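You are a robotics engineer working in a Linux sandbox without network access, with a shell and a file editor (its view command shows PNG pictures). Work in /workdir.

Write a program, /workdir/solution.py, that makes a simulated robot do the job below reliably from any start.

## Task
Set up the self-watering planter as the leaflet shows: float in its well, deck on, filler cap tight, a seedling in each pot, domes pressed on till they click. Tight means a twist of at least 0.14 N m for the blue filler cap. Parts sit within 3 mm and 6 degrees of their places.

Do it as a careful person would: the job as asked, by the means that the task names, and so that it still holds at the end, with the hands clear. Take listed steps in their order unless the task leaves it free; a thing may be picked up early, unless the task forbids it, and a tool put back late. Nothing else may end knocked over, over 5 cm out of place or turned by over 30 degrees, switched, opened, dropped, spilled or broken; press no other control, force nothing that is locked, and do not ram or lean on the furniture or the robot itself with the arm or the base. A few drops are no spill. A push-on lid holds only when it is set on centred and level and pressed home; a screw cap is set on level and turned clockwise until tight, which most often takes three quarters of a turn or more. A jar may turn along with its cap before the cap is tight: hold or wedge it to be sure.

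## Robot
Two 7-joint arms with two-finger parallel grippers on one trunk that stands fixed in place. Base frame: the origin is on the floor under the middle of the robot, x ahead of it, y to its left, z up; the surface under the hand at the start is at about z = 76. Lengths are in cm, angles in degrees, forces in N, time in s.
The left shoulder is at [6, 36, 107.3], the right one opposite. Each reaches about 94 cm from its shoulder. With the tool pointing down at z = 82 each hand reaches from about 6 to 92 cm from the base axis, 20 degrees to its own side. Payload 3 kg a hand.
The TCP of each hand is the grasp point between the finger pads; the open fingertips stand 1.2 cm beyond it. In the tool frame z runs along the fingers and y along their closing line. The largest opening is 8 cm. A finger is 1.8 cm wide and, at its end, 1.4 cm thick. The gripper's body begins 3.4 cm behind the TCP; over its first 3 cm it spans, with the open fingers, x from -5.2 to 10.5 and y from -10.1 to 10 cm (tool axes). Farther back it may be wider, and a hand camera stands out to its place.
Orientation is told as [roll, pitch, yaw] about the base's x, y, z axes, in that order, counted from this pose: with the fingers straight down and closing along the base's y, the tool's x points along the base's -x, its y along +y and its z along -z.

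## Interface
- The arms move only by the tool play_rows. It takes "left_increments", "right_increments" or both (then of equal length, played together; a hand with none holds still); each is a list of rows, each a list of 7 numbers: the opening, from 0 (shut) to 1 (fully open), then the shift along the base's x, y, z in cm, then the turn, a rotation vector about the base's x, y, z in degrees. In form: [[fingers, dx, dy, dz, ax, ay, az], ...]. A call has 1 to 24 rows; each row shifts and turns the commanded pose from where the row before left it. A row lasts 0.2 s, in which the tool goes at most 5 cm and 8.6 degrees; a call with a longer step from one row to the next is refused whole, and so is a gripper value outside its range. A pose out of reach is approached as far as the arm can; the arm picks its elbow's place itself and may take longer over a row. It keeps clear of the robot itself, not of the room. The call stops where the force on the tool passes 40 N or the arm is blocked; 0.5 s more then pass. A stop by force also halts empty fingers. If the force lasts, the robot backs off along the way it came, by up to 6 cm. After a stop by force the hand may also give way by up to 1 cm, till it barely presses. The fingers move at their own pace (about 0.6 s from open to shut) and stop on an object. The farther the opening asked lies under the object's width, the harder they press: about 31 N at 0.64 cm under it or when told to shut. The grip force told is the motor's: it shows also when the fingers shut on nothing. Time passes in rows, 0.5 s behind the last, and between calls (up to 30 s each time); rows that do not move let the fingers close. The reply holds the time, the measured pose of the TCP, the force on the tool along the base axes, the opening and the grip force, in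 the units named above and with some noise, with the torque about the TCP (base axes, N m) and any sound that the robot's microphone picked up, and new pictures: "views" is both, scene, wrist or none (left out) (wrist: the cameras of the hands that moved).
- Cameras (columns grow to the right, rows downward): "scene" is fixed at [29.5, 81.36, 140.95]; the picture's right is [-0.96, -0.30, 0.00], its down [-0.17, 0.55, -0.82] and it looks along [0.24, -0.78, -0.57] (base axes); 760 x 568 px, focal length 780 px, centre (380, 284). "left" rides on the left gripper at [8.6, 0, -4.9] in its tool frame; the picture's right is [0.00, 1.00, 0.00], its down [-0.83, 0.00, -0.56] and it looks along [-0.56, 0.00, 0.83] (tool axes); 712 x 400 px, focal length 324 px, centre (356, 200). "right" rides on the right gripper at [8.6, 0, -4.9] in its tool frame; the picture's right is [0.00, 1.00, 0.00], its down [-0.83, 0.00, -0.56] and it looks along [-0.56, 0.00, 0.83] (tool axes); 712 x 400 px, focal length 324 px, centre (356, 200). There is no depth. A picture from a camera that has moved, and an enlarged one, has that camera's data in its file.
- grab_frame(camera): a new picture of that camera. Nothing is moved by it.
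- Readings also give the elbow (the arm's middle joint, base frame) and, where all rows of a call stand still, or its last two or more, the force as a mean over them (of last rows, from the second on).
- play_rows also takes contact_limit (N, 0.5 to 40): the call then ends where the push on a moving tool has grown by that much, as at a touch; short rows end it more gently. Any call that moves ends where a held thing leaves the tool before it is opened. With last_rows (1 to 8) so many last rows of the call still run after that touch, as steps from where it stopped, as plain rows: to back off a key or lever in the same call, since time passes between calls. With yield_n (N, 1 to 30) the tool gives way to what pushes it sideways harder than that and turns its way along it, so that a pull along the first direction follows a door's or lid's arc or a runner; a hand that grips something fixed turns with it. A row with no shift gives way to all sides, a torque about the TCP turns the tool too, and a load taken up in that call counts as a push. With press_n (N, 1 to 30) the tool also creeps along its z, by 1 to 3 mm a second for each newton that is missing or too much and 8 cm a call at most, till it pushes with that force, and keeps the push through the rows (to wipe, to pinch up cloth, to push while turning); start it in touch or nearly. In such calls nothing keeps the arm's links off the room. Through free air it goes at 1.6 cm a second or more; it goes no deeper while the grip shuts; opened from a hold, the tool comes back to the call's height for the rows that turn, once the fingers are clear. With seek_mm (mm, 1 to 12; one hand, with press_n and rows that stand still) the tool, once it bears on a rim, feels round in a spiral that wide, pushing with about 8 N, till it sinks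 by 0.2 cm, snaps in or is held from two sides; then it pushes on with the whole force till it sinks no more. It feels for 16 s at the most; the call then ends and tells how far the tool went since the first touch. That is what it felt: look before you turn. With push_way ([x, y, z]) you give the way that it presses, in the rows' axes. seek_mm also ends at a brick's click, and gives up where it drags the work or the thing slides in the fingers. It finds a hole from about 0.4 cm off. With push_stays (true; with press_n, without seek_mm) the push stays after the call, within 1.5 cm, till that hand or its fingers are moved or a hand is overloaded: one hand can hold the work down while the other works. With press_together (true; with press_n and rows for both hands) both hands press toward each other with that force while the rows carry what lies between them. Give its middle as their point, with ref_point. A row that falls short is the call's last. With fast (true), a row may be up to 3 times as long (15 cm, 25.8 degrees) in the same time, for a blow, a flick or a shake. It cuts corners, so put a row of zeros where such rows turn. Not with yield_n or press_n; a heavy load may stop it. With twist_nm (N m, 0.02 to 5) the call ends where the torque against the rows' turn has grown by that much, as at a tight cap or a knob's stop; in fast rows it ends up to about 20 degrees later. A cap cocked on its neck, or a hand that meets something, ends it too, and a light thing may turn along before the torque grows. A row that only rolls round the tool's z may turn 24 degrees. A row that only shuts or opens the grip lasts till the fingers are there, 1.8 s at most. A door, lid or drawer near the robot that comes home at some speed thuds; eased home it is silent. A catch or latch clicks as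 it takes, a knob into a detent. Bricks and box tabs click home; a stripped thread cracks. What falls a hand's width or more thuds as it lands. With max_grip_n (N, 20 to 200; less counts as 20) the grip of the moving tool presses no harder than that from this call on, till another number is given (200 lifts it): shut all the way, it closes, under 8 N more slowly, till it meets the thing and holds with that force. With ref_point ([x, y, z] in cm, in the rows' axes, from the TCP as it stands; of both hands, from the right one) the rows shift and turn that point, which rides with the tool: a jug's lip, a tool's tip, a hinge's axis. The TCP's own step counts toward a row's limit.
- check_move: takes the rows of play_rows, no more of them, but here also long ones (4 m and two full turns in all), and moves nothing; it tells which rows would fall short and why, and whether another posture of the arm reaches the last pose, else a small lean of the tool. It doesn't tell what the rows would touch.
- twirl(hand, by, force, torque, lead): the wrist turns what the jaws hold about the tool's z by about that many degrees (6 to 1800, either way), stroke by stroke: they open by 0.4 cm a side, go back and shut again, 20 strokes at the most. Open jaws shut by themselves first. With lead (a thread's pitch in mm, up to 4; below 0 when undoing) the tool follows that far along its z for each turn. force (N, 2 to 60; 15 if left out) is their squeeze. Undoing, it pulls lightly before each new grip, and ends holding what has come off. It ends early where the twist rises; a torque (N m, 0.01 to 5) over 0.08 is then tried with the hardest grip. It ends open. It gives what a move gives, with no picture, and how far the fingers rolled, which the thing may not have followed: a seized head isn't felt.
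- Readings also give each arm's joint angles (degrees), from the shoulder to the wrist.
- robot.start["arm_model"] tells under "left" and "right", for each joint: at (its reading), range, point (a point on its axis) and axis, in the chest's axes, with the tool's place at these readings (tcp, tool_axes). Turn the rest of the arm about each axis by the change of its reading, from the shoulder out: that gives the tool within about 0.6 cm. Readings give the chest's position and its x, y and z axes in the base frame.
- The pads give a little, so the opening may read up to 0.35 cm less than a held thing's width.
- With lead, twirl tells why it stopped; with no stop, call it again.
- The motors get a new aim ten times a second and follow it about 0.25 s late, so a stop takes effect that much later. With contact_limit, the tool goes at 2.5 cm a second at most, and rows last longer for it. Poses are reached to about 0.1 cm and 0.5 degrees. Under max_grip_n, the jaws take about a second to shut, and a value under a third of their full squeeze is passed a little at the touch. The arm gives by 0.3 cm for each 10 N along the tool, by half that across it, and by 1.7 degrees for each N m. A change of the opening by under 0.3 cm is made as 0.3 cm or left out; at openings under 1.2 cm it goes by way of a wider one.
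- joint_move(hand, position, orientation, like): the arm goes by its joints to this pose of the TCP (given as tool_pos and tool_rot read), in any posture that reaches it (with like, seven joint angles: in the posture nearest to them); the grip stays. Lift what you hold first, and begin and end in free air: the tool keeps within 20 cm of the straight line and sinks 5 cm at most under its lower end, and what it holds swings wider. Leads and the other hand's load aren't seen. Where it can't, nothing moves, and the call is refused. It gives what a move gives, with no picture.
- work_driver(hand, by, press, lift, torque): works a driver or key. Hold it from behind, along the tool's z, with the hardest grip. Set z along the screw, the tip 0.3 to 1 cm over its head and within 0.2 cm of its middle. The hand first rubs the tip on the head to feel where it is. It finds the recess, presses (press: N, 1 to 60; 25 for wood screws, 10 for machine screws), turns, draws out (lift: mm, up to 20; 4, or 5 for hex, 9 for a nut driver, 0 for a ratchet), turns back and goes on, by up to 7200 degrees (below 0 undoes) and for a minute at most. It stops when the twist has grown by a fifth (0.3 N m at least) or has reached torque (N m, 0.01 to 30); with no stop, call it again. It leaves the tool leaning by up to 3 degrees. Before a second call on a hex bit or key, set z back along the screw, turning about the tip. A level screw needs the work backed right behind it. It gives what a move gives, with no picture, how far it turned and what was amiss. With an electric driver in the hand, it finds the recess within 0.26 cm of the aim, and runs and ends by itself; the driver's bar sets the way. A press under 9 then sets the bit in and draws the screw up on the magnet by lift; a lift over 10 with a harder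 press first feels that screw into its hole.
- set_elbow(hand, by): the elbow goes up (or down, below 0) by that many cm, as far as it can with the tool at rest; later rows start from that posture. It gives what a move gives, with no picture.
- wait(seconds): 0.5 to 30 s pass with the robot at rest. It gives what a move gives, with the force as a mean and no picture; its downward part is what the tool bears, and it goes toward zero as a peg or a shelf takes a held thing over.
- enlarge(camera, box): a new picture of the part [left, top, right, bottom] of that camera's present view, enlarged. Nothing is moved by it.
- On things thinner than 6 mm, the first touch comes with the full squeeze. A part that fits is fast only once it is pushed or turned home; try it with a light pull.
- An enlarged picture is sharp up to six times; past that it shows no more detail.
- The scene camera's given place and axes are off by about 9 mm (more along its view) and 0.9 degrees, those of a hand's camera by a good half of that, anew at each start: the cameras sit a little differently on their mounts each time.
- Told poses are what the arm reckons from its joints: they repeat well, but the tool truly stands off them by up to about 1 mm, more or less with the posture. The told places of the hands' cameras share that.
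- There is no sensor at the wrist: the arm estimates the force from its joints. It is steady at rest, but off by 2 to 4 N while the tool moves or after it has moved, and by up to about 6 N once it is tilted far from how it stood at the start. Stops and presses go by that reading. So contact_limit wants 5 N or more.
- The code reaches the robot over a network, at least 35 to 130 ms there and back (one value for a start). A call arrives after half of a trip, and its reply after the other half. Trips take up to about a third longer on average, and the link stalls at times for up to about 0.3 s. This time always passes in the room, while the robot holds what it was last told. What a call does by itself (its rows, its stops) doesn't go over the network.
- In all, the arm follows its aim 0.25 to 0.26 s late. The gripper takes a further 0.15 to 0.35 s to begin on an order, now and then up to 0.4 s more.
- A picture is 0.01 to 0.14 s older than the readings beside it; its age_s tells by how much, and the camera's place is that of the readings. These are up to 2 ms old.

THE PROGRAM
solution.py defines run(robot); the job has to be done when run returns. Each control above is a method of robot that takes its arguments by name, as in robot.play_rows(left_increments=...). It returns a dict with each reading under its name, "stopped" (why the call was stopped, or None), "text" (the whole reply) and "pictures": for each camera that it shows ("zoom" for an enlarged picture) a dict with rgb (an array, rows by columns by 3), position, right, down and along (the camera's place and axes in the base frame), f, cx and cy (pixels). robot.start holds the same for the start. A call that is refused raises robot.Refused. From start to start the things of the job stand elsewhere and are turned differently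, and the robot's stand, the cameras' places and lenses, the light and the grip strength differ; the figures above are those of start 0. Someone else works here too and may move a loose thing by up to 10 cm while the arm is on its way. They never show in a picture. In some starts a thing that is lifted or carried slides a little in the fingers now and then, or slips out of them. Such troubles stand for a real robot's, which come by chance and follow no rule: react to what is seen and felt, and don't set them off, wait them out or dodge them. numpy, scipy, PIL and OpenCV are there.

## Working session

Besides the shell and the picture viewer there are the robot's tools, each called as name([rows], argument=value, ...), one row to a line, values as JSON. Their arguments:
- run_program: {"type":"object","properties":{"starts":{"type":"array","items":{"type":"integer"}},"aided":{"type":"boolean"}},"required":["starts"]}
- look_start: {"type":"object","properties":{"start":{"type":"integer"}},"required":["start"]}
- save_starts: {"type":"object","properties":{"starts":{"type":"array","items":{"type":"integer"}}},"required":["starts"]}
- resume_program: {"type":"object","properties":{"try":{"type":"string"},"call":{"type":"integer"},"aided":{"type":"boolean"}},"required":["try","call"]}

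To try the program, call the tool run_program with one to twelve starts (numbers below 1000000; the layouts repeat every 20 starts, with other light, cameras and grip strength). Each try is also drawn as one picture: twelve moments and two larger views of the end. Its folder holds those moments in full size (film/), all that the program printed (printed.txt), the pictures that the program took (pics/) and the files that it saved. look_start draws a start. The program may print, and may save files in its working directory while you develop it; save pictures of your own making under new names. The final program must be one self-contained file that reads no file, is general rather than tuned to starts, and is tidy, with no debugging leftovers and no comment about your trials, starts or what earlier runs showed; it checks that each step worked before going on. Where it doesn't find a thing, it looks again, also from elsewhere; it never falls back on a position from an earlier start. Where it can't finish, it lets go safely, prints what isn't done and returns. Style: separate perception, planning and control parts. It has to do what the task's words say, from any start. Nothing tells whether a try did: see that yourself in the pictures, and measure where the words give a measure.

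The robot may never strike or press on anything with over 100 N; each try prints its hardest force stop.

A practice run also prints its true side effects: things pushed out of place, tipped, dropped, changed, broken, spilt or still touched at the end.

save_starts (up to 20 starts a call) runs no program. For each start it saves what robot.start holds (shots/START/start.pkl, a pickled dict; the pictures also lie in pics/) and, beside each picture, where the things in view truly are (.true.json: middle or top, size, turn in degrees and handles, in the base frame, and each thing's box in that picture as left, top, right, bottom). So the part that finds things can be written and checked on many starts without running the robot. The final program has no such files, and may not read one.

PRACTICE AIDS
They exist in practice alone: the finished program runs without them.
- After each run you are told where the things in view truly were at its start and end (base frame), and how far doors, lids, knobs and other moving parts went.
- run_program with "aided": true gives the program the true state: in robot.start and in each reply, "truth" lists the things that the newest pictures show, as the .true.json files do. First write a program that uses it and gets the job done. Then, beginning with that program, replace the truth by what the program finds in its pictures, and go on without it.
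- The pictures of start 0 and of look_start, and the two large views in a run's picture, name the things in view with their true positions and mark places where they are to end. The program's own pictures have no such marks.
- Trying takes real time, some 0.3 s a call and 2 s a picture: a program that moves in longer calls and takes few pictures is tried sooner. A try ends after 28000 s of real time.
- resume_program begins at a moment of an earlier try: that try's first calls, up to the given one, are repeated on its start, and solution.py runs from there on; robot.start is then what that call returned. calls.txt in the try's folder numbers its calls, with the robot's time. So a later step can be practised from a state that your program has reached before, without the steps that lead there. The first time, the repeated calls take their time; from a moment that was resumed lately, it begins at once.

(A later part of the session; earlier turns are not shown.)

run_program(starts=[76,84,104,113,114,116,119,112], aided=true)

```text
start 76: the program ran to its end; ended at 1076 s after 645 calls; force stops 0; side effects: none; picture: runs/035_start76/film.png
truly, at the start (base frame, cm): white planter trough middle [60.8, 2.8, 79.9], turned -127.0 degrees; cork float middle [83.6, -27.0, 78.8], turned -9.0 degrees; green planter deck middle [77.3, 5.0, 79.3], turned -90.0 degrees; small clay pot middle [65.9, 38.0, 78.0], turned 4.0 degrees; basil seedling plug middle [56.4, 24.0, 77.6], turned -112.0 degrees; small clay pot middle [72.7, 27.8, 79.1], turned -86.0 degrees; basil seedling plug middle [69.6, 21.2, 80.4], turned 0.0 degrees; small clay pot middle [77.1, 38.7, 78.0], turned 1.0 degrees; basil seedling plug middle [78.7, 24.0, 80.4], turned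 -90.0 degrees; clear dome middle [54.7, -21.5, 78.3], turned 165.0 degrees; clear dome middle [78.1, -17.6, 79.4], turned -115.0 degrees; clear dome middle [86.5, -16.4, 78.3], turned 99.0 degrees; blue filler cap middle [67.0, -13.8, 77.8], turned -90.0 degrees; coffee pot middle [72.0, -36.3, 80.5], turned 90.0 degrees; potting work board middle [71.5, 5.0, 77.1], turned -90.0 degrees; planter leaflet middle [91.4, 25.6, 89.3], turned -90.0 degrees
truly, at the end (base frame, cm): white planter trough middle [66.3, 3.8, 80.0], turned -93.0 degrees; green planter deck middle [66.3, 3.7, 83.4], turned -93.0 degrees; small clay pot middle [66.5, 6.1, 81.9], turned 75.0 degrees; basil seedling plug middle [66.2, -0.4, 83.6], turned -165.0 degrees; small clay pot middle [66.8, 12.5, 81.9], turned -86.0 degrees; basil seedling plug middle [66.5, 6.2, 83.6], turned 15.0 degrees; small clay pot middle [66.2, -0.3, 81.9], turned 135.0 degrees; basil seedling plug middle [66.9, 12.5, 83.6], turned -89.0 degrees; clear dome middle [66.2, -0.3, 86.3], turned 62.0 degrees; clear dome middle [66.8, 12.5, 86.3], turned -131.0 degrees; clear dome middle [66.5, 6.1, 86.3], turned 145.0 degrees; blue filler cap middle [65.8, -6.7, 84.1], turned -166.0 degrees
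truly, parts that move: soda stand head slides from 0 (shut) to 150 (open) mm: 0 at the start, 0 to 0 on the way, 0 at the end; coffee mill crank turns from 0 (shut) to 360 (open) degrees: 0 at the start, 0 to 0 on the way, 0 at the end
645 The planter is set up.
calls 645 pictures 144 sim 1076 real 1583 cpu 98

start 84: the program ran to its end; ended at 1184 s after 750 calls; force stops 0; side effects: none; picture: runs/035_start84/film.png
truly, at the start (base frame, cm): white planter trough middle [52.4, 0.7, 80.0], turned 90.0 degrees; cork float middle [62.6, -29.9, 79.9], turned -48.0 degrees; green planter deck middle [67.3, 0.0, 79.3], turned -90.0 degrees; small clay pot middle [51.7, 33.7, 78.0], turned -156.0 degrees; basil seedling plug middle [45.7, 23.5, 77.6], turned 68.0 degrees; small clay pot middle [58.7, 34.3, 78.0], turned -4.0 degrees; basil seedling plug middle [63.3, 16.6, 80.4], turned 178.0 degrees; small clay pot middle [68.7, 26.2, 79.1], turned -90.0 degrees; basil seedling plug middle [61.5, 24.9, 80.4], turned -11.0 degrees; clear dome middle [49.6, -27.3, 79.0], turned 34.0 degrees; clear dome middle [76.0, -30.5, 78.3], turned -135.0 degrees; clear dome middle [75.8, -12.6, 78.3], turned 56.0 degrees; blue filler cap middle [72.1, -20.1, 77.6], turned 126.0 degrees; planter leaflet middle [81.4, 20.6, 89.3], turned -90.0 degrees; soda stand head middle [88.0, -8.0, 114.5], slid to 0.0 (shut 0.0, open 15.0); coffee pot middle [62.0, -41.3, 80.5], turned 90.0 degrees
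truly, at the end (base frame, cm): white planter trough middle [55.5, 0.9, 80.0], turned 90.0 degrees; green planter deck middle [55.6, 1.0, 83.4], turned 90.0 degrees; small clay pot middle [55.5, -1.4, 81.9], turned 114.0 degrees; basil seedling plug middle [55.7, 5.0, 83.6], turned -34.0 degrees; small clay pot middle [55.6, 4.9, 81.9], turned 49.0 degrees; basil seedling plug middle [55.4, -7.8, 83.6], turned 179.0 degrees; small clay pot middle [55.5, -7.8, 81.9], turned -88.0 degrees; basil seedling plug middle [55.5, -1.4, 83.6], turned -11.0 degrees; clear dome middle [55.5, -7.8, 86.3], turned 34.0 degrees; clear dome middle [55.6, 4.9, 86.3], turned 118.0 degrees; clear dome middle [55.5, -1.4, 86.3], turned 13.0 degrees; blue filler cap middle [55.6, 11.4, 84.1], turned -78.0 degrees; lighter trigger middle [56.5, 65.6, 78.8], slid to -0.0 (shut 0.0, open 0.3); candle lighter middle [56.3, 64.1, 77.2], turned -100.0 degrees; coffee pot middle [62.0, -41.3, 80.5], turned 90.0 degrees; candle snuffer middle [62.7, 61.3, 78.2], turned -92.0 degrees
truly, parts that move: soda stand head slides from 0 (shut) to 150 (open) mm: 0 at the start, 0 to 0 on the way, 0 at the end; lighter trigger slides from 0 (shut) to 3 (open) mm: -0 at the start, -0 to -0 on the way, -0 at the end; soda siphon stand gas button slides from 0 (shut) to 6 (open) mm: -0 at the start, -0 to -0 on the way, -0 at the end; coffee mill crank turns from 0 (shut) to 360 (open) degrees: 0 at the start, 0 to 0 on the way, 0 at the end; music box lid turns from 0 (shut) to 100 (open) degrees: -0 at the start, -0 to -0 on the way, -0 at the end
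132 To put the float in its well: the float is no longer as it was seen.
199 To put the deck on: the deck slipped out of the fingers.
250 To put the deck on: the deck does not sit as it should.
365 To put pot 1 in: the pot slipped out of the fingers.
750 The planter is set up.
calls 750 pictures 174 sim 1184 real 1681 cpu 130

start 104: the program ran to its end; ended at 999 s after 610 calls; force stops 0; side effects: none; picture: runs/035_start104/film.png
truly, at the start (base frame, cm): white planter trough middle [52.4, 0.7, 80.0], turned 90.0 degrees; cork float middle [62.6, -29.9, 79.9], turned -48.0 degrees; green planter deck middle [67.3, 0.0, 79.3], turned -90.0 degrees; small clay pot middle [51.7, 33.7, 78.0], turned -156.0 degrees; basil seedling plug middle [45.7, 23.5, 77.6], turned 68.0 degrees; small clay pot middle [58.7, 34.3, 78.0], turned -4.0 degrees; basil seedling plug middle [63.3, 16.6, 80.4], turned 178.0 degrees; small clay pot middle [68.7, 26.2, 79.1], turned -90.0 degrees; basil seedling plug middle [61.5, 24.9, 80.4], turned -11.0 degrees; clear dome middle [49.6, -27.3, 79.0], turned 34.0 degrees; clear dome middle [76.0, -30.5, 78.3], turned -135.0 degrees; clear dome middle [75.8, -12.6, 78.3], turned 56.0 degrees; blue filler cap middle [72.1, -20.1, 77.6], turned 126.0 degrees; planter leaflet middle [81.4, 20.6, 89.3], turned -90.0 degrees; coffee pot middle [62.0, -41.3, 80.5], turned 90.0 degrees; soda bottle middle [87.0, -21.0, 85.7], turned 90.0 degrees
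truly, at the end (base frame, cm): white planter trough middle [55.3, 1.0, 80.0], turned 90.0 degrees; green planter deck middle [55.4, 1.1, 83.4], turned 90.0 degrees; small clay pot middle [55.4, -1.3, 81.9], turned 34.0 degrees; basil seedling plug middle [55.3, 5.2, 83.6], turned 135.0 degrees; small clay pot middle [55.3, 5.1, 81.9], turned 44.0 degrees; basil seedling plug middle [55.2, -1.3, 83.6], turned 178.0 degrees; small clay pot middle [55.5, -7.7, 81.9], turned -91.0 degrees; basil seedling plug middle [55.4, -7.7, 83.6], turned -11.0 degrees; clear dome middle [55.5, -7.7, 86.3], turned 35.0 degrees; clear dome middle [55.3, 5.1, 86.3], turned 118.0 degrees; clear dome middle [55.4, -1.3, 86.3], turned 11.0 degrees; blue filler cap middle [55.3, 11.5, 84.1], turned -75.0 degrees; lighter trigger middle [56.5, 65.6, 78.8], slid to -0.0 (shut 0.0, open 0.3); candle lighter middle [56.3, 64.1, 77.2], turned -100.0 degrees; coffee pot middle [62.0, -41.3, 80.5], turned 90.0 degrees; candle snuffer middle [62.7, 61.3, 78.2], turned -92.0 degrees
truly, parts that move: music box lid turns from 0 (shut) to 100 (open) degrees: -0 at the start, -0 to -0 on the way, -0 at the end; soda stand head slides from 0 (shut) to 150 (open) mm: 0 at the start, 0 to 0 on the way, 0 at the end; coffee mill crank turns from 0 (shut) to 360 (open) degrees: 0 at the start, 0 to 0 on the way, 0 at the end; lighter trigger slides from 0 (shut) to 3 (open) mm: -0 at the start, -0 to -0 on the way, -0 at the end
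251 To put pot 1 in: the pot lies otherwise than planned for.
610 The planter is set up.
calls 610 pictures 137 sim 998 real 1553 cpu 111

start 113: the program ran to its end; ended at 923 s after 567 calls; force stops 0; side effects: none; picture: runs/035_start113/film.png
truly, at the start (base frame, cm): white planter trough middle [53.6, -12.0, 80.0], turned -93.0 degrees; cork float middle [78.6, -34.3, 78.8], turned -114.0 degrees; green planter deck middle [67.3, -10.0, 79.3], turned -90.0 degrees; small clay pot middle [47.3, 16.0, 78.0], turned 89.0 degrees; basil seedling plug middle [46.5, 3.9, 77.6], turned -80.0 degrees; small clay pot middle [62.1, 19.3, 79.1], turned 71.0 degrees; basil seedling plug middle [62.1, 10.4, 80.4], turned 46.0 degrees; small clay pot middle [68.7, 16.2, 79.1], turned -90.0 degrees; basil seedling plug middle [68.7, 9.0, 80.4], turned -90.0 degrees; clear dome middle [51.6, -37.3, 79.4], turned -145.0 degrees; clear dome middle [77.1, -39.9, 78.3], turned 11.0 degrees; clear dome middle [65.0, -36.9, 79.4], turned 172.0 degrees; blue filler cap middle [74.1, -22.0, 76.7], turned 97.0 degrees; planter leaflet middle [81.4, 10.6, 89.3], turned -90.0 degrees; soda stand head middle [88.0, -18.0, 114.5], slid to 0.0 (shut 0.0, open 15.0); soda siphon stand gas button middle [88.0, -18.0, 117.0], slid to -0.0 (shut 0.0, open 0.6)
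truly, at the end (base frame, cm): white planter trough middle [55.7, -12.0, 80.0], turned -94.0 degrees; green planter deck middle [55.7, -11.9, 83.4], turned -94.0 degrees; small clay pot middle [55.5, -16.0, 81.9], turned 131.0 degrees; basil seedling plug middle [55.4, -16.0, 83.6], turned 58.0 degrees; small clay pot middle [56.3, -3.2, 81.9], turned 101.0 degrees; basil seedling plug middle [56.3, -3.2, 83.6], turned 46.0 degrees; small clay pot middle [55.9, -9.6, 81.9], turned -60.0 degrees; basil seedling plug middle [55.8, -9.6, 83.6], turned -90.0 degrees; clear dome middle [56.3, -3.2, 86.3], turned -131.0 degrees; clear dome middle [55.5, -16.0, 86.3], turned 87.0 degrees; clear dome middle [55.9, -9.6, 86.3], turned -66.0 degrees; blue filler cap middle [55.0, -22.3, 84.1], turned 99.0 degrees; lighter trigger middle [56.5, 55.6, 78.8], slid to -0.0 (shut 0.0, open 0.3); candle lighter middle [56.3, 54.1, 77.2], turned -100.0 degrees; coffee pot middle [62.0, -51.3, 80.5], turned 90.0 degrees; candle snuffer middle [62.7, 51.3, 78.2], turned -92.0 degrees
truly, parts that move: soda stand head slides from 0 (shut) to 150 (open) mm: 0 at the start, 0 to 0 on the way, 0 at the end; soda siphon stand gas button slides from 0 (shut) to 6 (open) mm: -0 at the start, -0 to -0 on the way, -0 at the end; lighter trigger slides from 0 (shut) to 3 (open) mm: -0 at the start, -0 to -0 on the way, -0 at the end; coffee mill crank turns from 0 (shut) to 360 (open) degrees: 0 at the start, 0 to 0 on the way, 0 at the end
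309 To put pot 3 in: the right arm did not get where it should: it fell short.
567 The planter is set up.
calls 567 pictures 128 sim 922 real 1460 cpu 91

start 114: the program ran to its end; ended at 1028 s after 624 calls; force stops 0; side effects: none; picture: runs/035_start114/film.png
truly, at the start (base frame, cm): white planter trough middle [45.4, -5.7, 79.9], turned 119.0 degrees; cork float middle [64.2, -24.4, 79.9], turned 86.0 degrees; green planter deck middle [62.3, -5.0, 79.3], turned -90.0 degrees; small clay pot middle [50.0, 28.6, 78.0], turned -4.0 degrees; basil seedling plug middle [41.0, 15.5, 77.6], turned 90.0 degrees; small clay pot middle [56.5, 21.2, 79.1], turned -90.0 degrees; basil seedling plug middle [51.7, 14.0, 80.4], turned 111.0 degrees; small clay pot middle [63.7, 21.2, 79.1], turned -90.0 degrees; basil seedling plug middle [63.7, 14.0, 80.4], turned -90.0 degrees; clear dome middle [46.6, -26.0, 79.4], turned -33.0 degrees; clear dome middle [56.5, -31.2, 79.4], turned -90.0 degrees; clear dome middle [71.6, -34.8, 78.3], turned -83.0 degrees; blue filler cap middle [56.6, -24.2, 77.8], turned -71.0 degrees; soda stand head middle [83.0, -13.0, 114.5], slid to 0.0 (shut 0.0, open 15.0); potting work board middle [56.5, -5.0, 77.1], turned -90.0 degrees; planter leaflet middle [76.4, 15.6, 89.3], turned -90.0 degrees
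truly, at the end (base frame, cm): white planter trough middle [50.7, -5.6, 80.0], turned 91.0 degrees; green planter deck middle [50.8, -5.6, 83.4], turned 91.0 degrees; small clay pot middle [50.7, -1.6, 81.9], turned 77.0 degrees; basil seedling plug middle [50.9, -1.6, 83.6], turned 73.0 degrees; small clay pot middle [50.8, -14.4, 81.9], turned -90.0 degrees; basil seedling plug middle [50.7, -8.1, 83.6], turned 112.0 degrees; small clay pot middle [50.8, -8.0, 81.9], turned -45.0 degrees; basil seedling plug middle [50.7, -14.3, 83.6], turned -90.0 degrees; clear dome middle [50.8, -14.4, 86.3], turned -34.0 degrees; clear dome middle [50.8, -8.0, 86.3], turned -104.0 degrees; clear dome middle [50.7, -1.6, 86.3], turned 172.0 degrees; blue filler cap middle [50.6, 4.8, 84.1], turned -71.0 degrees; coffee pot middle [57.0, -46.3, 80.5], turned 90.0 degrees; music box lid middle [56.8, -83.0, 84.0], turned to -0.0 degrees (shut 0.0, open 100.0)
truly, parts that move: soda stand head slides from 0 (shut) to 150 (open) mm: 0 at the start, 0 to 0 on the way, 0 at the end; coffee mill crank turns from 0 (shut) to 360 (open) degrees: 0 at the start, 0 to 0 on the way, 0 at the end; soda siphon stand gas button slides from 0 (shut) to 6 (open) mm: -0 at the start, -0 to -0 on the way, -0 at the end; lighter trigger slides from 0 (shut) to 3 (open) mm: -0 at the start, -0 to -0 on the way, -0 at the end; music box lid turns from 0 (shut) to 100 (open) degrees: -0 at the start, -0 to -0 on the way, -0 at the end
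155 To put the float in its well: the float does not sit as it should.
210 To screw the filler cap tight: the fingers did not shut on the filler cap as they should.
624 The planter is set up.
calls 624 pictures 143 sim 1028 real 1483 cpu 108

start 116: the program ran to its end; ended at 1151 s after 710 calls; force stops 0; side effects: none; picture: runs/035_start116/film.png
truly, at the start (base frame, cm): white planter trough middle [60.8, 2.8, 79.9], turned -127.0 degrees; cork float middle [83.6, -27.0, 78.8], turned -9.0 degrees; green planter deck middle [77.3, 5.0, 79.3], turned -90.0 degrees; small clay pot middle [65.9, 38.0, 78.0], turned 4.0 degrees; basil seedling plug middle [56.4, 24.0, 77.6], turned -112.0 degrees; small clay pot middle [72.7, 27.8, 79.1], turned -86.0 degrees; basil seedling plug middle [69.6, 21.2, 80.4], turned 0.0 degrees; small clay pot middle [77.1, 38.7, 78.0], turned 1.0 degrees; basil seedling plug middle [78.7, 24.0, 80.4], turned -90.0 degrees; clear dome middle [54.7, -21.5, 78.3], turned 165.0 degrees; clear dome middle [78.1, -17.6, 79.4], turned -115.0 degrees; clear dome middle [86.5, -16.4, 78.3], turned 99.0 degrees; blue filler cap middle [67.0, -13.8, 77.8], turned -90.0 degrees; coffee pot middle [72.0, -36.3, 80.5], turned 90.0 degrees; planter leaflet middle [91.4, 25.6, 89.3], turned -90.0 degrees; potting work board middle [71.5, 5.0, 77.1], turned -90.0 degrees
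truly, at the end (base frame, cm): white planter trough middle [65.0, 4.2, 80.0], turned -88.0 degrees; green planter deck middle [65.0, 4.1, 83.4], turned -89.0 degrees; small clay pot middle [64.9, 6.6, 81.9], turned 11.0 degrees; basil seedling plug middle [64.8, 0.1, 83.6], turned 29.0 degrees; small clay pot middle [64.8, 12.9, 81.9], turned -86.0 degrees; basil seedling plug middle [64.6, 13.0, 83.6], turned -16.0 degrees; small clay pot middle [65.0, 0.1, 81.9], turned 62.0 degrees; basil seedling plug middle [64.8, 6.5, 83.6], turned -75.0 degrees; clear dome middle [65.0, 0.1, 86.3], turned 114.0 degrees; clear dome middle [64.8, 12.9, 86.3], turned -130.0 degrees; clear dome middle [64.9, 6.6, 86.3], turned 128.0 degrees; blue filler cap middle [65.2, -6.3, 84.1], turned -45.0 degrees
truly, parts that move: soda siphon stand gas button slides from 0 (shut) to 6 (open) mm: -0 at the start, -0 to -0 on the way, -0 at the end; soda stand head slides from 0 (shut) to 150 (open) mm: 0 at the start, 0 to 0 on the way, 0 at the end; coffee mill crank turns from 0 (shut) to 360 (open) degrees: 0 at the start, 0 to 0 on the way, 0 at the end
119 To stand the trough firmly: the trough slipped out of the fingers.
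511 To put seedling 3 in: the seedling does not sit as it should.
637 To press dome 3 on: the dome slipped out of the fingers.
710 The planter is set up.
calls 710 pictures 159 sim 1152 real 1713 cpu 118

start 119: the program ran to its end; ended at 1023 s after 628 calls; force stops 0; side effects: none; picture: runs/035_start119/film.png
truly, at the start (base frame, cm): white planter trough middle [64.6, 3.3, 80.0], turned 86.0 degrees; cork float middle [80.2, -10.9, 79.9], turned 28.0 degrees; green planter deck middle [77.3, 10.0, 79.3], turned -90.0 degrees; small clay pot middle [69.8, 22.6, 79.1], turned -104.0 degrees; basil seedling plug middle [63.0, 28.1, 80.4], turned -146.0 degrees; small clay pot middle [71.5, 36.2, 79.1], turned -90.0 degrees; basil seedling plug middle [64.0, 46.1, 77.6], turned 178.0 degrees; small clay pot middle [78.7, 36.2, 79.1], turned -90.0 degrees; basil seedling plug middle [70.3, 29.2, 80.4], turned 45.0 degrees; clear dome middle [64.3, -16.2, 79.4], turned -90.0 degrees; clear dome middle [71.5, -16.2, 79.4], turned -90.0 degrees; clear dome middle [86.9, -12.3, 78.3], turned 175.0 degrees; blue filler cap middle [85.3, -2.9, 76.7], turned 62.0 degrees; coffee pot middle [72.0, -31.3, 80.5], turned 90.0 degrees; potting work board middle [71.5, 10.0, 77.1], turned -90.0 degrees
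truly, at the end (base frame, cm): white planter trough middle [64.7, 3.4, 80.0], turned 86.0 degrees; green planter deck middle [64.7, 3.4, 83.4], turned 86.0 degrees; small clay pot middle [64.6, 1.1, 81.9], turned -80.0 degrees; basil seedling plug middle [64.6, 1.1, 83.6], turned -145.0 degrees; small clay pot middle [64.1, -5.3, 81.9], turned -120.0 degrees; basil seedling plug middle [64.9, 7.4, 83.6], turned -105.0 degrees; small clay pot middle [65.0, 7.3, 81.9], turned -86.0 degrees; basil seedling plug middle [64.0, -5.3, 83.6], turned 45.0 degrees; clear dome middle [64.6, 1.1, 86.3], turned -103.0 degrees; clear dome middle [65.0, 7.3, 86.3], turned -179.0 degrees; clear dome middle [64.1, -5.3, 86.3], turned -125.0 degrees; blue filler cap middle [65.4, 13.8, 84.1], turned -148.0 degrees
truly, parts that move: soda stand head slides from 0 (shut) to 150 (open) mm: 0 at the start, 0 to 0 on the way, 0 at the end; coffee mill crank turns from 0 (shut) to 360 (open) degrees: 0 at the start, 0 to 0 on the way, 0 at the end
168 To screw the filler cap tight: the right arm did not get where it should: it fell short.
180 To screw the filler cap tight: the filler cap is no longer as it was seen.
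628 The planter is set up.
calls 628 pictures 144 sim 1023 real 1525 cpu 96

start 112: the program ran to its end; ended at 860 s after 543 calls; force stops 0; side effects: none; picture: runs/035_start112/film.png
truly, at the start (base frame, cm): white planter trough middle [63.1, 4.9, 80.0], turned -107.0 degrees; cork float middle [79.9, -27.0, 78.8], turned 103.0 degrees; green planter deck middle [77.3, 5.0, 79.3], turned -90.0 degrees; small clay pot middle [62.5, 32.5, 79.1], turned -124.0 degrees; basil seedling plug middle [64.3, 24.0, 80.4], turned -90.0 degrees; small clay pot middle [74.0, 38.9, 78.0], turned -18.0 degrees; basil seedling plug middle [71.5, 24.0, 80.4], turned -90.0 degrees; small clay pot middle [78.7, 31.2, 79.1], turned -90.0 degrees; basil seedling plug middle [76.9, 21.8, 80.4], turned -3.0 degrees; clear dome middle [61.8, -16.9, 79.4], turned -46.0 degrees; clear dome middle [87.7, -24.0, 78.3], turned 133.0 degrees; clear dome middle [84.9, -14.5, 78.3], turned -29.0 degrees; blue filler cap middle [70.6, -13.5, 77.8], turned 55.0 degrees; coffee pot middle [72.0, -36.3, 80.5], turned 90.0 degrees; potting work board middle [71.5, 5.0, 77.1], turned -90.0 degrees
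truly, at the end (base frame, cm): white planter trough middle [65.1, 5.0, 80.0], turned -92.0 degrees; green planter deck middle [65.2, 4.9, 83.4], turned -92.0 degrees; small clay pot middle [65.5, 13.8, 81.9], turned -122.0 degrees; basil seedling plug middle [64.9, 0.9, 83.6], turned -90.0 degrees; small clay pot middle [65.0, 0.9, 81.9], turned 26.0 degrees; basil seedling plug middle [65.1, 7.3, 83.6], turned -90.0 degrees; small clay pot middle [65.2, 7.3, 81.9], turned -60.0 degrees; basil seedling plug middle [65.5, 13.8, 83.6], turned -3.0 degrees; clear dome middle [65.5, 13.8, 86.3], turned -78.0 degrees; clear dome middle [65.0, 0.9, 86.3], turned -169.0 degrees; clear dome middle [65.2, 7.3, 86.3], turned 16.0 degrees; blue filler cap middle [64.8, -5.4, 84.1], turned 59.0 degrees
truly, parts that move: soda stand head slides from 0 (shut) to 150 (open) mm: 0 at the start, 0 to 0 on the way, 0 at the end; coffee mill crank turns from 0 (shut) to 360 (open) degrees: 0 at the start, 0 to 0 on the way, 0 at the end
543 The planter is set up.
calls 543 pictures 124 sim 860 real 1393 cpu 77
```

```bash
cd /workdir && cp -r src dev/src_035 && cat src/60_arm.py src/62_mover.py
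```

```text
# ======================================================================================================
# Control: one arm, its gripper and its camera
# ======================================================================================================

class Arm:
    """Sends rows to one arm and keeps its readings. What it holds (load) rides with it, at hold in the tool frame."""

    GRIP_N, MOST_ROWS = 20, 24

    def __init__(self, robot, hand):
        self.robot, self.hand = robot, hand
        self.kinematics, self.camera = Kinematics(hand, robot.start), Camera()
        self.load = self.hold = self.grips = None
        self.snaps, self.attempts, self.leaning = 0, 0, False
        self.read(robot.start)
        self.order = min(self.opening, 8.0)
        self.lens = View(self.camera, robot.start["pictures"][hand], self.pose, self.opening)
        self.eye = self.pose.inverse() @ self.lens.told
        self.home = Pose([35, 54 * SIDE[hand], 108], TOOL_DOWN)
        self.bulk_at_home = self.kinematics.bulk(self.kinematics.joints(self.home)[None])[0]

    def read(self, reply):
        R = Rotation.from_euler("xyz", reply[f"{self.hand}_tool_rot"], degrees=True).as_matrix()
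        self.pose = Pose(reply[f"{self.hand}_tool_pos"], R @ TOOL_DOWN)
        self.opening = reply[f"{self.hand}_opening"]
        self.force = np.array(reply[f"{self.hand}_contact_force"])
        self.joints = np.array(reply[f"{self.hand}_joint angles"])
        if self.load:
            self.load.pose = self.pose @ self.hold

    def call(self, control, **arguments):
        try:
            reply = getattr(self.robot, control)(**arguments)
        except self.robot.Refused as refusal:
            raise Trouble(f"{control} was refused: {refusal}") from refusal
        self.read(reply)
        self.snaps += "snap" in str(reply.get("heard"))
        return reply

    def rows(self, poses):
        return [[self.order / 8, *map(float, b.p - a.p), *map(float, turn_vector(b.R @ a.R.T))]
                for a, b in zip([self.pose] + poses, poses)]

    def play(self, poses, **options):
        """Moves through the poses, a row for each; returns the last reply."""
        rows = self.rows(poses)
        for first in range(0, len(rows), self.MOST_ROWS):
            reply = self.call("play_rows", **{f"{self.hand}_increments": rows[first:first + self.MOST_ROWS]}, **options)
            was_leaning, self.leaning = self.leaning, "leant on" in reply["text"]
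            if self.leaning and not was_leaning:
                raise Trouble(f"the {self.hand} arm brushed against something")
            if reply["stopped"]:
                break
        if self.load and reply["stopped"]:
            self.call("wait", seconds=1.0)
        if self.load and self.opening < self.grips.width / 2 - 0.1:
            load, self.load = self.load, None
            raise Lost(load, f"the {load.name} slipped out of the fingers")
        return reply

    def path(self, waypoints, step, turn_step, eased=False):
        return [pose for a, b in zip([self.pose] + waypoints, waypoints)
                for pose in self.kinematics.between(a, b, step, turn_step, eased)]

    def can_follow(self, waypoints):
        """Asks the robot whether it reaches all along that way from its present posture."""
        rows = self.rows(self.path(waypoints, 40, 50))
        try:
            return "every row is in reach" in self.robot.check_move(**{f"{self.hand}_increments": rows})["text"]
        except self.robot.Refused:
            return False

    def follow(self, waypoints, step=4.8):
        """Moves through free air. After a push the arm aims deeper than it stands, so a miss is made up for."""
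        goal = waypoints[-1]
        reply = self.play(self.path(waypoints, step, 8.3, eased=True) + [goal])
        if not reply["stopped"] and 0.4 < self.pose.off(goal)[0] < 2.5:
            reply = self.play(self.path([goal], step, 8.3) + [goal])
        if reply["stopped"] or self.pose.off(goal)[0] > 1.0:
            raise Trouble(f"the {self.hand} arm did not get where it should: {reply['stopped'] or 'it fell short'}")

    def wound_up(self, by):
        """Whether a joint stands that far from the posture that the plans reckon with."""
        return abs(self.joints - self.kinematics.joints(self.pose)).max() > by

    def unwind(self):
        orientation = Rotation.from_matrix(self.pose.R @ TOOL_DOWN).as_euler("xyz", degrees=True)
        self.call("joint_move", hand=self.hand, position=self.pose.p.tolist(), orientation=orientation.tolist(),
                  like=self.kinematics.joints(self.pose).tolist())

    def settle(self, pose):
        """Goes to a pose close by, and corrects what is left."""
        self.follow([pose], 2.0)
        for _ in range(2):
            if np.any(np.greater(self.pose.off(pose), (0.025, 0.15))):
                self.follow([pose])

    def feel(self, *stages, limit=6.0):
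        """Moves through (pose, cm a row) stages till the tool touches something; returns the reply."""
        poses = [self.pose]
        for pose, step in stages:
            poses += self.kinematics.between(poses[-1], pose, step, 3.0)
        return self.play(poses[1:], contact_limit=limit)

    def press(self, force, rows=6, **options):
        return self.play([self.pose] * rows, press_n=force, **options)

    def twirl(self, by, torque, pitch):
        """Turns what lies between the fingers; returns how far they rolled, and whether it came to bear that torque."""
        text = self.call("twirl", hand=self.hand, by=by, force=25, torque=torque, lead=pitch)["text"]
        self.order = self.opening
        rolled = re.search(r"fingers rolled: -?([\d.]+)", text)
        return float(rolled[1]) if rolled else 0.0, "torque asked" in text

    def open_to(self, opening):
        self.order = opening
        self.play([self.pose] * 2, max_grip_n=self.GRIP_N)

    def aimed(self, point, yaw, lean, distance):
        """The tool pose at which the camera looks at the point from that distance."""
        R = tool_rotation(yaw, lean)
        return Pose(point - R @ self.eye.along(distance).p, R)

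    def look(self, points=None):
        """A picture of all that the camera sees, or an enlarged one of the given points."""
        if points is None:
            reply = self.robot.grab_frame(camera=self.hand)
        else:
            size = self.lens.size
            pixels = self.lens.pixels((self.pose @ self.eye @ self.camera.mount).to_local(points)).clip(0, size)
            half = size / 2 * np.clip(np.max(np.ptp(pixels, axis=0) / size) * 1.1, 1 / 6, 0.995)
            centre = np.clip((pixels.min(axis=0) + pixels.max(axis=0)) / 2, half, size - half)
            reply = self.robot.enlarge(camera=self.hand, box=[*map(float, centre - half), *map(float, centre + half)])
        return View(self.camera, next(iter(reply["pictures"].values())), self.pose, self.opening)


# ======================================================================================================
# Control: getting about, and looking
# ======================================================================================================

class Mover:
    """Moves one arm at a time along planned ways; the other waits at its home, off to the side."""

    def __init__(self, arms, planner):
        self.arms, self.planner = arms, planner

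    @property
    def snaps(self):
        """How many clicks have been heard so far."""
        return sum(arm.snaps for arm in self.arms)

    def travel(self, arm, goals, alone=True):
        """Takes the arm to the first of the goals to which there is a way, and returns that one's number."""
        if alone:
            self.park(self.planner.other(arm))
            if not arm.load and arm.wound_up(50):
                self.park(arm)
        numbers = range(len(goals))
        for number in (*numbers[:3], *numbers[3::len(goals) // 6 + 1]):
            for way in Router(self.planner, arm, goals[number]).ways()[:3 if len(goals) > 1 else 8]:
                if arm.can_follow(way):
                    arm.follow(way)
                    return number
        raise Trouble(f"the {arm.hand} arm finds no way")

    def park(self, arm):
        if arm.pose.off(arm.home)[0] > 2:
            self.travel(arm, [arm.home], alone=False)
            if not arm.load and arm.wound_up(25):
                arm.unwind()

    def back_off(self):
        """Gets the hands out from between things: straight up with a load, else back the way they point."""
        for arm in self.arms:
            for distance in (0, 3, 6, 9):
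                pose = arm.pose.shifted(distance * EZ) if arm.load else arm.pose.along(-distance)
                if np.isfinite(self.planner.judge(arm, [pose], arm.opening, under_way=True, caution=6)[0]):
                    break
            if distance and arm.can_follow([pose]):
                arm.follow([pose], 1.5)

    def holds(self, thing):
        """The arm that holds the thing, if any does."""
        return next((arm for arm in self.arms if arm.load is thing), None)

    def nearest(self, point):
        return min(self.arms, key=lambda arm: norm(arm.pose.p - point))

    def arm_for(self, point):
        """The arm that holds something, or else the one on that side."""
        return max(self.arms, key=lambda arm: (arm.load is not None, SIDE[arm.hand] * point[1]))


class Scout:
    """Takes the pictures from which things are found."""

    # Each view: the point looked at, from the board's middle and to the hand's own side; yaw, lean and distance.
    SURVEY = [(2, 10, 0, 15, 42), (3, 12, 45, -10, 36), (3, 10, 0, -22, 36), (3, 8, -45, -5, 36),
              (10, 27, -55, -5, 38), (8, 30, 0, -15, 34), (-8, 20, 0, -20, 34),
              (10, 17, -145, -22, 34)]
    OVERVIEW = [(14, 32, -60, -5, 62), (16, 40, 0, -5, 62), (12, 30, 0, -22, 60),
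                (18, 14, 0, 0, 66), (14, 32, 50, -5, 62)]
    PROMISING = {DOME: 0.58}  # any white edge looks a little like the rim of a dome

    def __init__(self, world, mover):
        self.world, self.mover = world, mover
        self.leads, self.doubted = [], None

    def high_view(self, arm, pose):
        """Goes, high over the table, to that pose or the nearest that the arm reaches, and takes a picture."""
        for _ in range(30):
            if arm.kinematics.reaches(pose):
                break
            out = (pose.p - arm.kinematics.points[0]) * [1, 1, 0]
            pose = pose.shifted(1.5 * unit(out) * np.sign(55 - norm(out)))
        if arm.can_follow([pose]):
            arm.follow([pose])
        return arm.look()

    def board_view(self, arm, board, x, y, yaw, lean, distance):
        side = SIDE[arm.hand]
        return self.high_view(arm, arm.aimed(board.middle + [x, side * y, 0], side * yaw, lean, distance))

    def survey(self):
        """Finds everything, with both cameras from many sides."""
        world, arms, views, close_views, far_views = self.world, self.mover.arms, [], [], []
        for arm in arms:
            arm.follow([arm.home])
        for arm in arms:
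            views.append(self.high_view(arm, Pose([45, 14 * SIDE[arm.hand], 112], TOOL_DOWN)))
            arm.camera.balance(views[-1])
            arm.follow([arm.home])
        board = Search(BOARD, views, Ground()).long_thing(np.array([65, 0]), 30)
        for arm in arms:
            far_views += [self.board_view(arm, board, *view) for view in self.OVERVIEW]
            for x, y, *rest in self.SURVEY:
                views.append(self.board_view(arm, board, x, y, *rest))
                if y < 15:
                    close_views.append(arm.look(board.middle + [1, 0, 2] + circle(10, 0)[0]))
            arm.follow([arm.home])
        world.find_large(board, views, close_views)
        for shape in (POT, PLUG, CAP, FLOAT, DOME):
            for thing in world.sightings(shape, views, world.one(BOARD).middle, np.array([25, 50])):
                world.accept(thing)
                if shape in world.missing() and thing not in world.things:
                    self.leads.append(thing.middle)
        for view in views + far_views:
            world.clutter.add(view, world.things)
        world.clutter.conclude(world.things)

    def views_of(self, point, count, distance):
        """Pictures of a place from different sides."""
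        arm, views = self.mover.arm_for(point), []
        for _ in range(count):
            self.mover.travel(arm, self.mover.planner.viewpoints(arm, point, distance, views))
            views.append(arm.look())
            if arm.load:
                views[-1].fingers.append(Thing(arm.load.shape, arm.load.pose))
        return views

    def forget(self, thing):
        """Notes that a thing has to be looked for anew, first near where it was."""
        if thing.shape.round:
            self.world.things.remove(thing)
            self.world.fitted = [other for other in self.world.fitted if other is not thing]
            self.leads.insert(0, thing.middle * [1, 1, 0] + (TABLE_Z + 3) * EZ)
        else:
            self.doubted = thing

    def find_long_thing(self, thing):
        """Looks for the planter or the loose deck, which stays in doubt till it is found."""
        self.doubted = thing
        self.world.find_again(thing, self.views_of(thing.middle, 4, 38))
        self.doubted = None

    def look_around(self, place):
        """Looks whether the missing parts sit in their seats, and returns what else may be one of them."""
        world, views = self.world, self.views_of(place, 3, 32)
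        if world.one(TROUGH).distance(place) < 6:
            world.refit_planter(views)
            if world.deck_came_off(views):
                self.find_long_thing(world.one(DECK))
        for shape in world.missing():
            world.find_seated(shape, views)
        return [thing for shape in world.missing() for thing in world.sightings(shape, views, place, 16)]

    def find_missing(self):
        """Looks for what was lost: where it was last, and then all over the place of work.

        A sighting is checked from more sides, at once if it is promising, and else when no place is left to search.
        """
        world, sightings = self.world, []
        if self.doubted:
            self.find_long_thing(self.doubted)
        places = self.leads + list(world.one(BOARD).middle + grid((-14, 6), (-36, -12, 12, 36), (2,)))
        places, self.leads = sorted(places, key=lambda place: norm(place - places[0])), []
        while world.missing():
            sightings = [thing for thing in sightings if thing.shape in world.missing() and thing.score > 0.35]
            best = best_of(sightings) if sightings else None
            if best and (best.score > self.PROMISING.get(best.shape, LIKELY) or not places):
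                sightings.remove(best)
                world.accept(world.search(best, self.views_of(best.middle, 4, 28)).round_thing(best.middle))
            elif places:
                sightings += self.look_around(places.pop(0))
            else:
                raise Trouble(f"a {world.missing()[0].name} is not to be found")
```

```bash
cd /workdir && cat src/64_handler.py src/70_job.py
```

```text
# ======================================================================================================
# Control: taking a part up and setting it down
# ======================================================================================================

class Handler:
    """Grasps and places under the eye of the hand's camera, and by feel over the last centimetres."""

    HOVER = 5.0
    SLACK = {FLOAT: 0.3, DECK: 0.19, CAP: 0.42, POT: 0.6, PLUG: 0.6, DOME: 0.3}  # a part this near its seat is in

    def __init__(self, world, mover):
        self.world, self.mover, self.planner = world, mover, mover.planner

    @staticmethod
    def close_look(arm, thing, margin=1.0):
        return arm.look(thing.pose.to_world(grid(*zip(thing.shape.low - margin, thing.shape.high + margin))))

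    def reach_for(self, arm, thing, grip, opening, alone=True):
        """Brings the open fingers around the thing, looking on the way."""
        planned, views = thing.pose @ grip, []
        arm.order = opening
        with self.planner.shunning(arm, planned):
            self.mover.travel(arm, [planned.along(-APPROACH)], alone)
        self.world.check_neighbours(arm.look(), thing)
        for back, then in ((APPROACH, 3.5), (3.5, 0.0)):
            views.append(self.close_look(arm, thing))
            before = thing.pose
            self.world.refit(thing, views[-1:])
            if len(views) > 1 and thing.pose.off(before)[0] < 0.6:
                self.world.refit(thing, views)
            tool = thing.pose @ grip
            if np.any(np.greater(tool.off(planned), (0.6, 6))):
                if tool.off(planned)[0] > 2 or np.isinf(self.planner.judge(arm, [tool], opening)[0]):
                    raise Trouble(f"the {thing.name} lies otherwise than planned for")
            with self.planner.shunning(arm, tool):
                arm.follow([tool.along(-back)], 2.0)
                if arm.feel((tool.along(-then - 0.6), 0.5), (tool.along(-then), 0.2), limit=8)["stopped"]:
                    raise Lost(thing, f"the hand touched something on its way to the {thing.name}")
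        arm.settle(tool)

    def take(self, plan):
        arm, thing, grips = plan.arm, plan.thing, plan.grips
        self.reach_for(arm, thing, plan.grip, grips.opening)
        with self.planner.shunning(arm, arm.pose):
            arm.open_to(0)
            if not -0.5 < arm.opening - grips.width < 0.35:
                arm.open_to(grips.opening)
                raise Lost(thing, f"the fingers did not shut on the {thing.name} as they should")
        if thing.shape is DECK and not self.world.of(STAND):
            self.world.things.append(Thing(STAND, thing.pose))
        arm.load, arm.grips, arm.hold, arm.attempts = thing, grips, arm.pose.inverse() @ thing.pose, 0
        arm.follow([arm.pose.shifted(3.5 * EZ)], 1.2)

    def hover(self, arm, seat, goals):
        """Brings the load over its seat and measures both; returns the tool pose in which it will sit."""
        load, world = arm.load, self.world
        for _ in range(4):
            lift = (seat.entry + self.HOVER) * seat.up
            ends = self.planner.endings(arm, goals or [seat.pose])
            if not ends:
                raise Trouble(f"the {load.name} can't be set down the way it is held")
            end = ends[self.mover.travel(arm, [(end @ arm.hold.inverse()).shifted(lift) for end in ends])]
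            offset = seat.base.pose.inverse() @ end
            close = arm.look(np.vstack([load.skin, end.to_world(load.shape.skin * [1.3, 1.3, 1])]))
            held = Search(load.shape, [close], None).held(load.pose, arm.pose)
            if held.match > 0.35:
                load.move_to(held.pose)
                arm.hold = arm.pose.inverse() @ load.pose
            if seat.base in world.fitted:
                world.refit_planter([arm.look()])
                world.refit_base(seat.base, close)
            tool = seat.base.pose @ offset @ arm.hold.inverse()
            if np.all(np.less(tool.shifted(lift).off(arm.pose), (0.5, 3))):
                return tool
        raise Trouble(f"the {load.name} does not come to rest over its place")

    def lower(self, arm, seat, tool):
        """Lets the load down, in small circles where it meets a rim; returns how far it stays above its seat."""
        def above(height, aside=0.0):
            return tool.shifted(max(height, 0.02) * seat.up + aside)

        def left():
            return (arm.pose.p - tool.p) @ seat.up

        arm.settle(above(seat.entry + 0.5))
        arm.feel((above(seat.entry - 0.4), 0.1), (above(0), 0.18))
        if seat.base in self.world.fitted:
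            rim, down = left(), (-seat.up).tolist()
            if rim > min(self.SLACK[seat.shape], 0.3):
                shares = np.linspace(0, 1, 17)
                circles = [above(rim - 0.28 * share, 0.15 * turn(720 * share * EZ)[0]) for share in shares]
                arm.follow([above(rim + 0.3)])
                arm.feel(*((pose, 0.15) for pose in (*circles, above(0))), limit=10)
            if left() > self.SLACK[seat.shape] and seat.shape in (FLOAT, CAP):
                arm.press(8, seek_mm=3, push_way=down)
            elif seat.shape is CAP:
                arm.press(8, push_way=down)  # sets it level, should the rim have turned it in the fingers
        return left()

    def let_go(self, arm):
        arm.load = None
        arm.open_to(arm.grips.release)
        arm.follow([arm.pose.along(-2), arm.pose.along(-7)], 2.0)

    def put(self, arm, seat, goals=None):
        """Sets the load into its seat, lets go and backs off."""
        for _ in range(2 if seat.shape.round else 4):
            arm.attempts += 1
            tool = self.hover(arm, seat, goals)
            if self.lower(arm, seat, tool) < (0.6 if goals else self.SLACK[seat.shape]):
                return self.let_go(arm)
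            arm.follow([tool.shifted((seat.entry + self.HOVER) * seat.up)], 1.5)
        raise Trouble(f"the {seat.shape.name} does not go into its place")

    def check(self, arm, seat, thing):
        views = [arm.look()]
        if thing.shape is not DECK:
            self.world.refit_planter(views)
        if not self.world.seen_in(seat, thing, views):
            raise Lost(thing, f"the {thing.name} does not sit as it should")

    def touch(self, arm, spot, ignore, yaws, leans):
        """Brings the shut fingertips down on that spot till they touch it."""
        tools = [spot @ Pose(R=tool_rotation(yaw, lean)).along(-1.2) for yaw in yaws for lean in leans]
        costs = self.planner.stances(arm, tools, 0, ignore) + [tool.off(arm.pose)[1] / 60 for tool in tools]
        tools = [tools[i] for i in np.argsort(costs)]
        arm.order = 0
        tool = tools[self.mover.travel(arm, [tool.shifted(3 * spot.axis) for tool in tools])]
        arm.settle(tool.shifted(0.8 * spot.axis))
        if not arm.feel((tool.shifted(-0.7 * spot.axis), 0.12))["stopped"]:
            raise Lost(ignore[0], f"the {ignore[0].name} was not felt where it was seen")

    def set_down(self, arm):
        """Gets rid of the load on a free spot, or else right under the hand."""
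        thing = arm.load
        rests = self.planner.standing_rests(thing) + self.planner.lying_rests(thing) if thing.shape.round else []
        if arm.attempts < 5 and self.planner.endings(arm, rests):
            return self.put_aside(arm, rests)
        arm.feel((arm.pose.shifted((TABLE_Z - thing.skin[:, 2].min()) * EZ), 0.2))
        self.let_go(arm)
        raise Lost(thing, f"the {thing.name} had to be set down where it was")

    def put_aside(self, arm, goals):
        """Sets the load down in one of those poses on the table or the board, and sees how it stays."""
        thing = arm.load
        self.put(arm, Seat(thing.shape, Thing(BOARD, Pose()), Pose(), entry=0.2), goals)
        if thing.shape.round and thing.pose.tilt < 120:
            R = tilted(LYING[thing.shape], bearing(thing.pose.axis)) if thing.pose.tilt > 45 else np.eye(3)
            spot = thing.middle if thing.pose.tilt > 45 else thing.pose.p
            thing.move_to(Pose(self.world.ground().rest(thing.shape, R, spot[None, :2])[0], R))
        self.world.refit(thing, [self.close_look(arm, thing, 2.0)])

    def shove(self, plan):
        """Pushes a thing out of a tight place; where it then lies has to be seen anew."""
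        arm, thing, tool = plan.arm, plan.thing, plan.tool
        arm.order = 0
        with self.planner.shunning(arm, tool):
            self.mover.travel(arm, [tool.along(-APPROACH)])
            if not arm.feel((tool, 0.4), limit=8)["stopped"]:
                arm.feel((tool.shifted(plan.shift), 0.4), limit=8)
                thing.pose = thing.pose.shifted(arm.pose.p - tool.p)
            arm.follow([arm.pose.along(-APPROACH)], 2.0)
        raise Lost(thing, f"the {thing.name} had to be pushed into the open")


# ======================================================================================================
# The job
# ======================================================================================================

class Job:
    """The leaflet's steps in their order, each checked, and tried anew where it went wrong."""

    TRIES = 10
    TORQUE, PITCH_MM, LEAST_TURN = 0.25, 3, 150

    def __init__(self, robot):
        arms = [Arm(robot, hand) for hand in HANDS]
        self.world = World()
        self.planner = Planner(self.world, arms)
        self.mover = Mover(arms, self.planner)
        self.scout = Scout(self.world, self.mover)
        self.handler = Handler(self.world, self.mover)
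        self.snaps_before, self.cap_turned = {}, 0.0

    def steps(self):
        yield "find the parts", self.scout.survey
        yield "stand the trough firmly", self.steady_trough
        yield "put the float in its well", partial(self.fit, FLOAT)
        yield "put the deck on", partial(self.fit, DECK)
        yield "screw the filler cap tight", self.screw_cap
        for shape, number in itertools.product((POT, PLUG), range(3)):
            yield f"put {shape.name} {number + 1} in", partial(self.fit, shape, number)
        for number in range(3):
            yield f"press dome {number + 1} on", partial(self.click_dome, number)
        yield "look it all over", self.look_over

    def run(self):
        steps = list(self.steps())
        while steps and self.attempt(*steps[0]):
            steps.pop(0)
        for arm in self.mover.arms:
            self.attempt(f"clear the {arm.hand} hand", partial(self.clear, arm), looking=False)
        print("Not done: " + "; ".join(name for name, _ in steps) + "." if steps else "The planter is set up.")

    def attempt(self, name, action, looking=True):
        """Tries a step till it works; before a new try the hands back off, and what was lost is looked for."""
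        for tries in range(self.TRIES):
            try:
                if tries:
                    self.mover.back_off()
                if looking and self.world.things:
                    self.scout.find_missing()
                action()
                return True
            except Trouble as trouble:
                print(f"To {name}: {trouble}.")
                if isinstance(trouble, Lost):
                    self.scout.forget(trouble.thing)
        return False

    def clear(self, arm):
        if arm.load:
            self.handler.set_down(arm)
        self.mover.park(arm)

    def take_for(self, seat):
        """Takes up a part for that seat; one that lies badly for it is first brought to a free spot."""
        for arm in self.mover.arms:
            if arm.load:
                if arm.load.shape is seat.shape and arm.attempts < 2 and self.planner.endings(arm, [seat.pose]):
                    return arm
                self.handler.set_down(arm)
        for _ in range(6):
            things = self.world.loose(seat.shape)
            things = [thing for thing in things if self.world.is_on_planter(thing)] or things
            direct, detour = self.planner.best_transfer(things, lambda thing: [seat.pose]), None
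            if seat.shape.round:
                detour = self.planner.detour(things, direct)
            elif not direct or things[0].pose.tilt > 3:
                direct = self.planner.best_transfer(things, lambda thing: [seat.pose], spare=True)
            if isinstance(detour, Shove):
                self.handler.shove(detour)
            elif detour:
                self.handler.take(detour)
                self.handler.put_aside(detour.arm, [detour.goal])
            elif direct:
                self.handler.take(direct)
                return direct.arm
            else:
                break
        raise Lost(things[0], f"no {seat.shape.name} can be grasped")

    def fit(self, shape, number=0):
        """Brings a part into its seat, unless one sits there already, and returns it."""
        world, seat = self.world, self.world.seats(shape)[number]
        if seat.base not in world.fitted:
            self.fit(seat.base.shape)
        for thing in world.of(shape):
            if seat.holds(thing) and not self.mover.holds(thing):
                world.admit(thing, seat, seat.depth(thing))
                return thing
        arm = self.take_for(seat)
        thing = arm.load
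        self.handler.put(arm, seat)
        self.handler.check(arm, seat, thing)
        return thing

    def steady_trough(self):
        """Sets the trough wholly onto the board where it would rock under a push."""
        trough = self.world.one(TROUGH)
        if self.mover.holds(trough) or not self.world.stands_firm(trough):
            goals = self.planner.firm_places(trough)[:60:10]
            plans = (self.planner.best_transfer([trough], lambda _: [goal]) for goal in goals)
            plan = None if self.mover.holds(trough) else next(filter(None, plans), None)
            if plan:
                self.handler.take(plan)
            if self.mover.holds(trough):
                self.handler.put_aside(self.mover.holds(trough), [plan.goal] if plan else goals)
        self.world.level = trough.pose.p[2]

    def screw_cap(self):
        """Sets the cap on and turns it till it is tight, while the other hand holds the planter down."""
        cap, seat = self.fit(CAP), self.world.seats(CAP)[0]
        arm = self.mover.arm_for(cap.middle - seat.base.middle)
        helper = self.planner.other(arm)
        spot = seat.base.pose @ Pose([0.7 - DECK.HALF[0], 0, DECK.THICKNESS])
        self.handler.touch(helper, spot, [seat.base, self.world.one(TROUGH)], span(30, 15), (0, 10, 20))
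        helper.press(10, push_way=[0, 0, -1], push_stays=True)
        grips = [Pose([0, 0, 1.35], tool_rotation(yaw)) for yaw in range(0, 360, 15)]
        costs = self.planner.stances(arm, [cap.pose @ grip for grip in grips], GRIPS[CAP].opening)
        self.handler.reach_for(arm, cap, grips[np.argmin(costs)], GRIPS[CAP].opening, alone=False)
        for _ in range(5):
            rolled, tight = arm.twirl(360, self.TORQUE, self.PITCH_MM)
            self.cap_turned += rolled
            if tight or rolled < 350:
                break
        jammed = tight and self.cap_turned < self.LEAST_TURN
        if jammed:
            self.cap_turned = 0
            arm.twirl(-self.LEAST_TURN, 2 * self.TORQUE, -self.PITCH_MM)
        arm.open_to(GRIPS[CAP].opening)
        arm.follow([arm.pose.along(-7)], 2.0)
        helper.follow([helper.pose.along(-7)], 2.0)
        self.handler.check(arm, seat, cap)
        if jammed or not tight:
            raise Trouble("the cap did not go down tight")

    def click_dome(self, number):
        """Sets a dome on, and presses on its knob, harder and harder, till it clicks."""
        def clicked():
            return self.mover.snaps > self.snaps_before[number]

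        seat = self.world.seats(DOME)[number]
        if number not in self.snaps_before or not any(map(seat.holds, self.world.of(DOME))):
            self.snaps_before[number] = self.mover.snaps
        dome = self.fit(DOME, number)
        if not clicked():
            arm = self.mover.nearest(dome.middle)
            self.handler.touch(arm, dome.pose.along(DOME.height), [dome], range(0, 360, 15), (0,))
            for force in (10, 15, 20, 25, 30):
                if not clicked():
                    arm.press(force)
            arm.follow([arm.pose.along(-4)], 2.0)
            if not clicked():
                self.world.fitted.remove(dome)
                self.take_for(seat)
                raise Trouble("no click was heard, so the dome is set on anew")

    def look_over(self):
        """Sees that the domes are all still on; one that is not is put on anew."""
        world = self.world
        for number in range(3):
            self.click_dome(number)
        views = self.scout.views_of(world.one(DECK).middle, 2, 24)
        world.refit_planter(views)
        for dome in world.of(DOME):
            if world.search(dome, views).near(dome.pose, 1).certainty < LIKELY:
                raise Lost(dome, "a dome is no longer on its pot")


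def run(robot):
    Job(robot).run()
```

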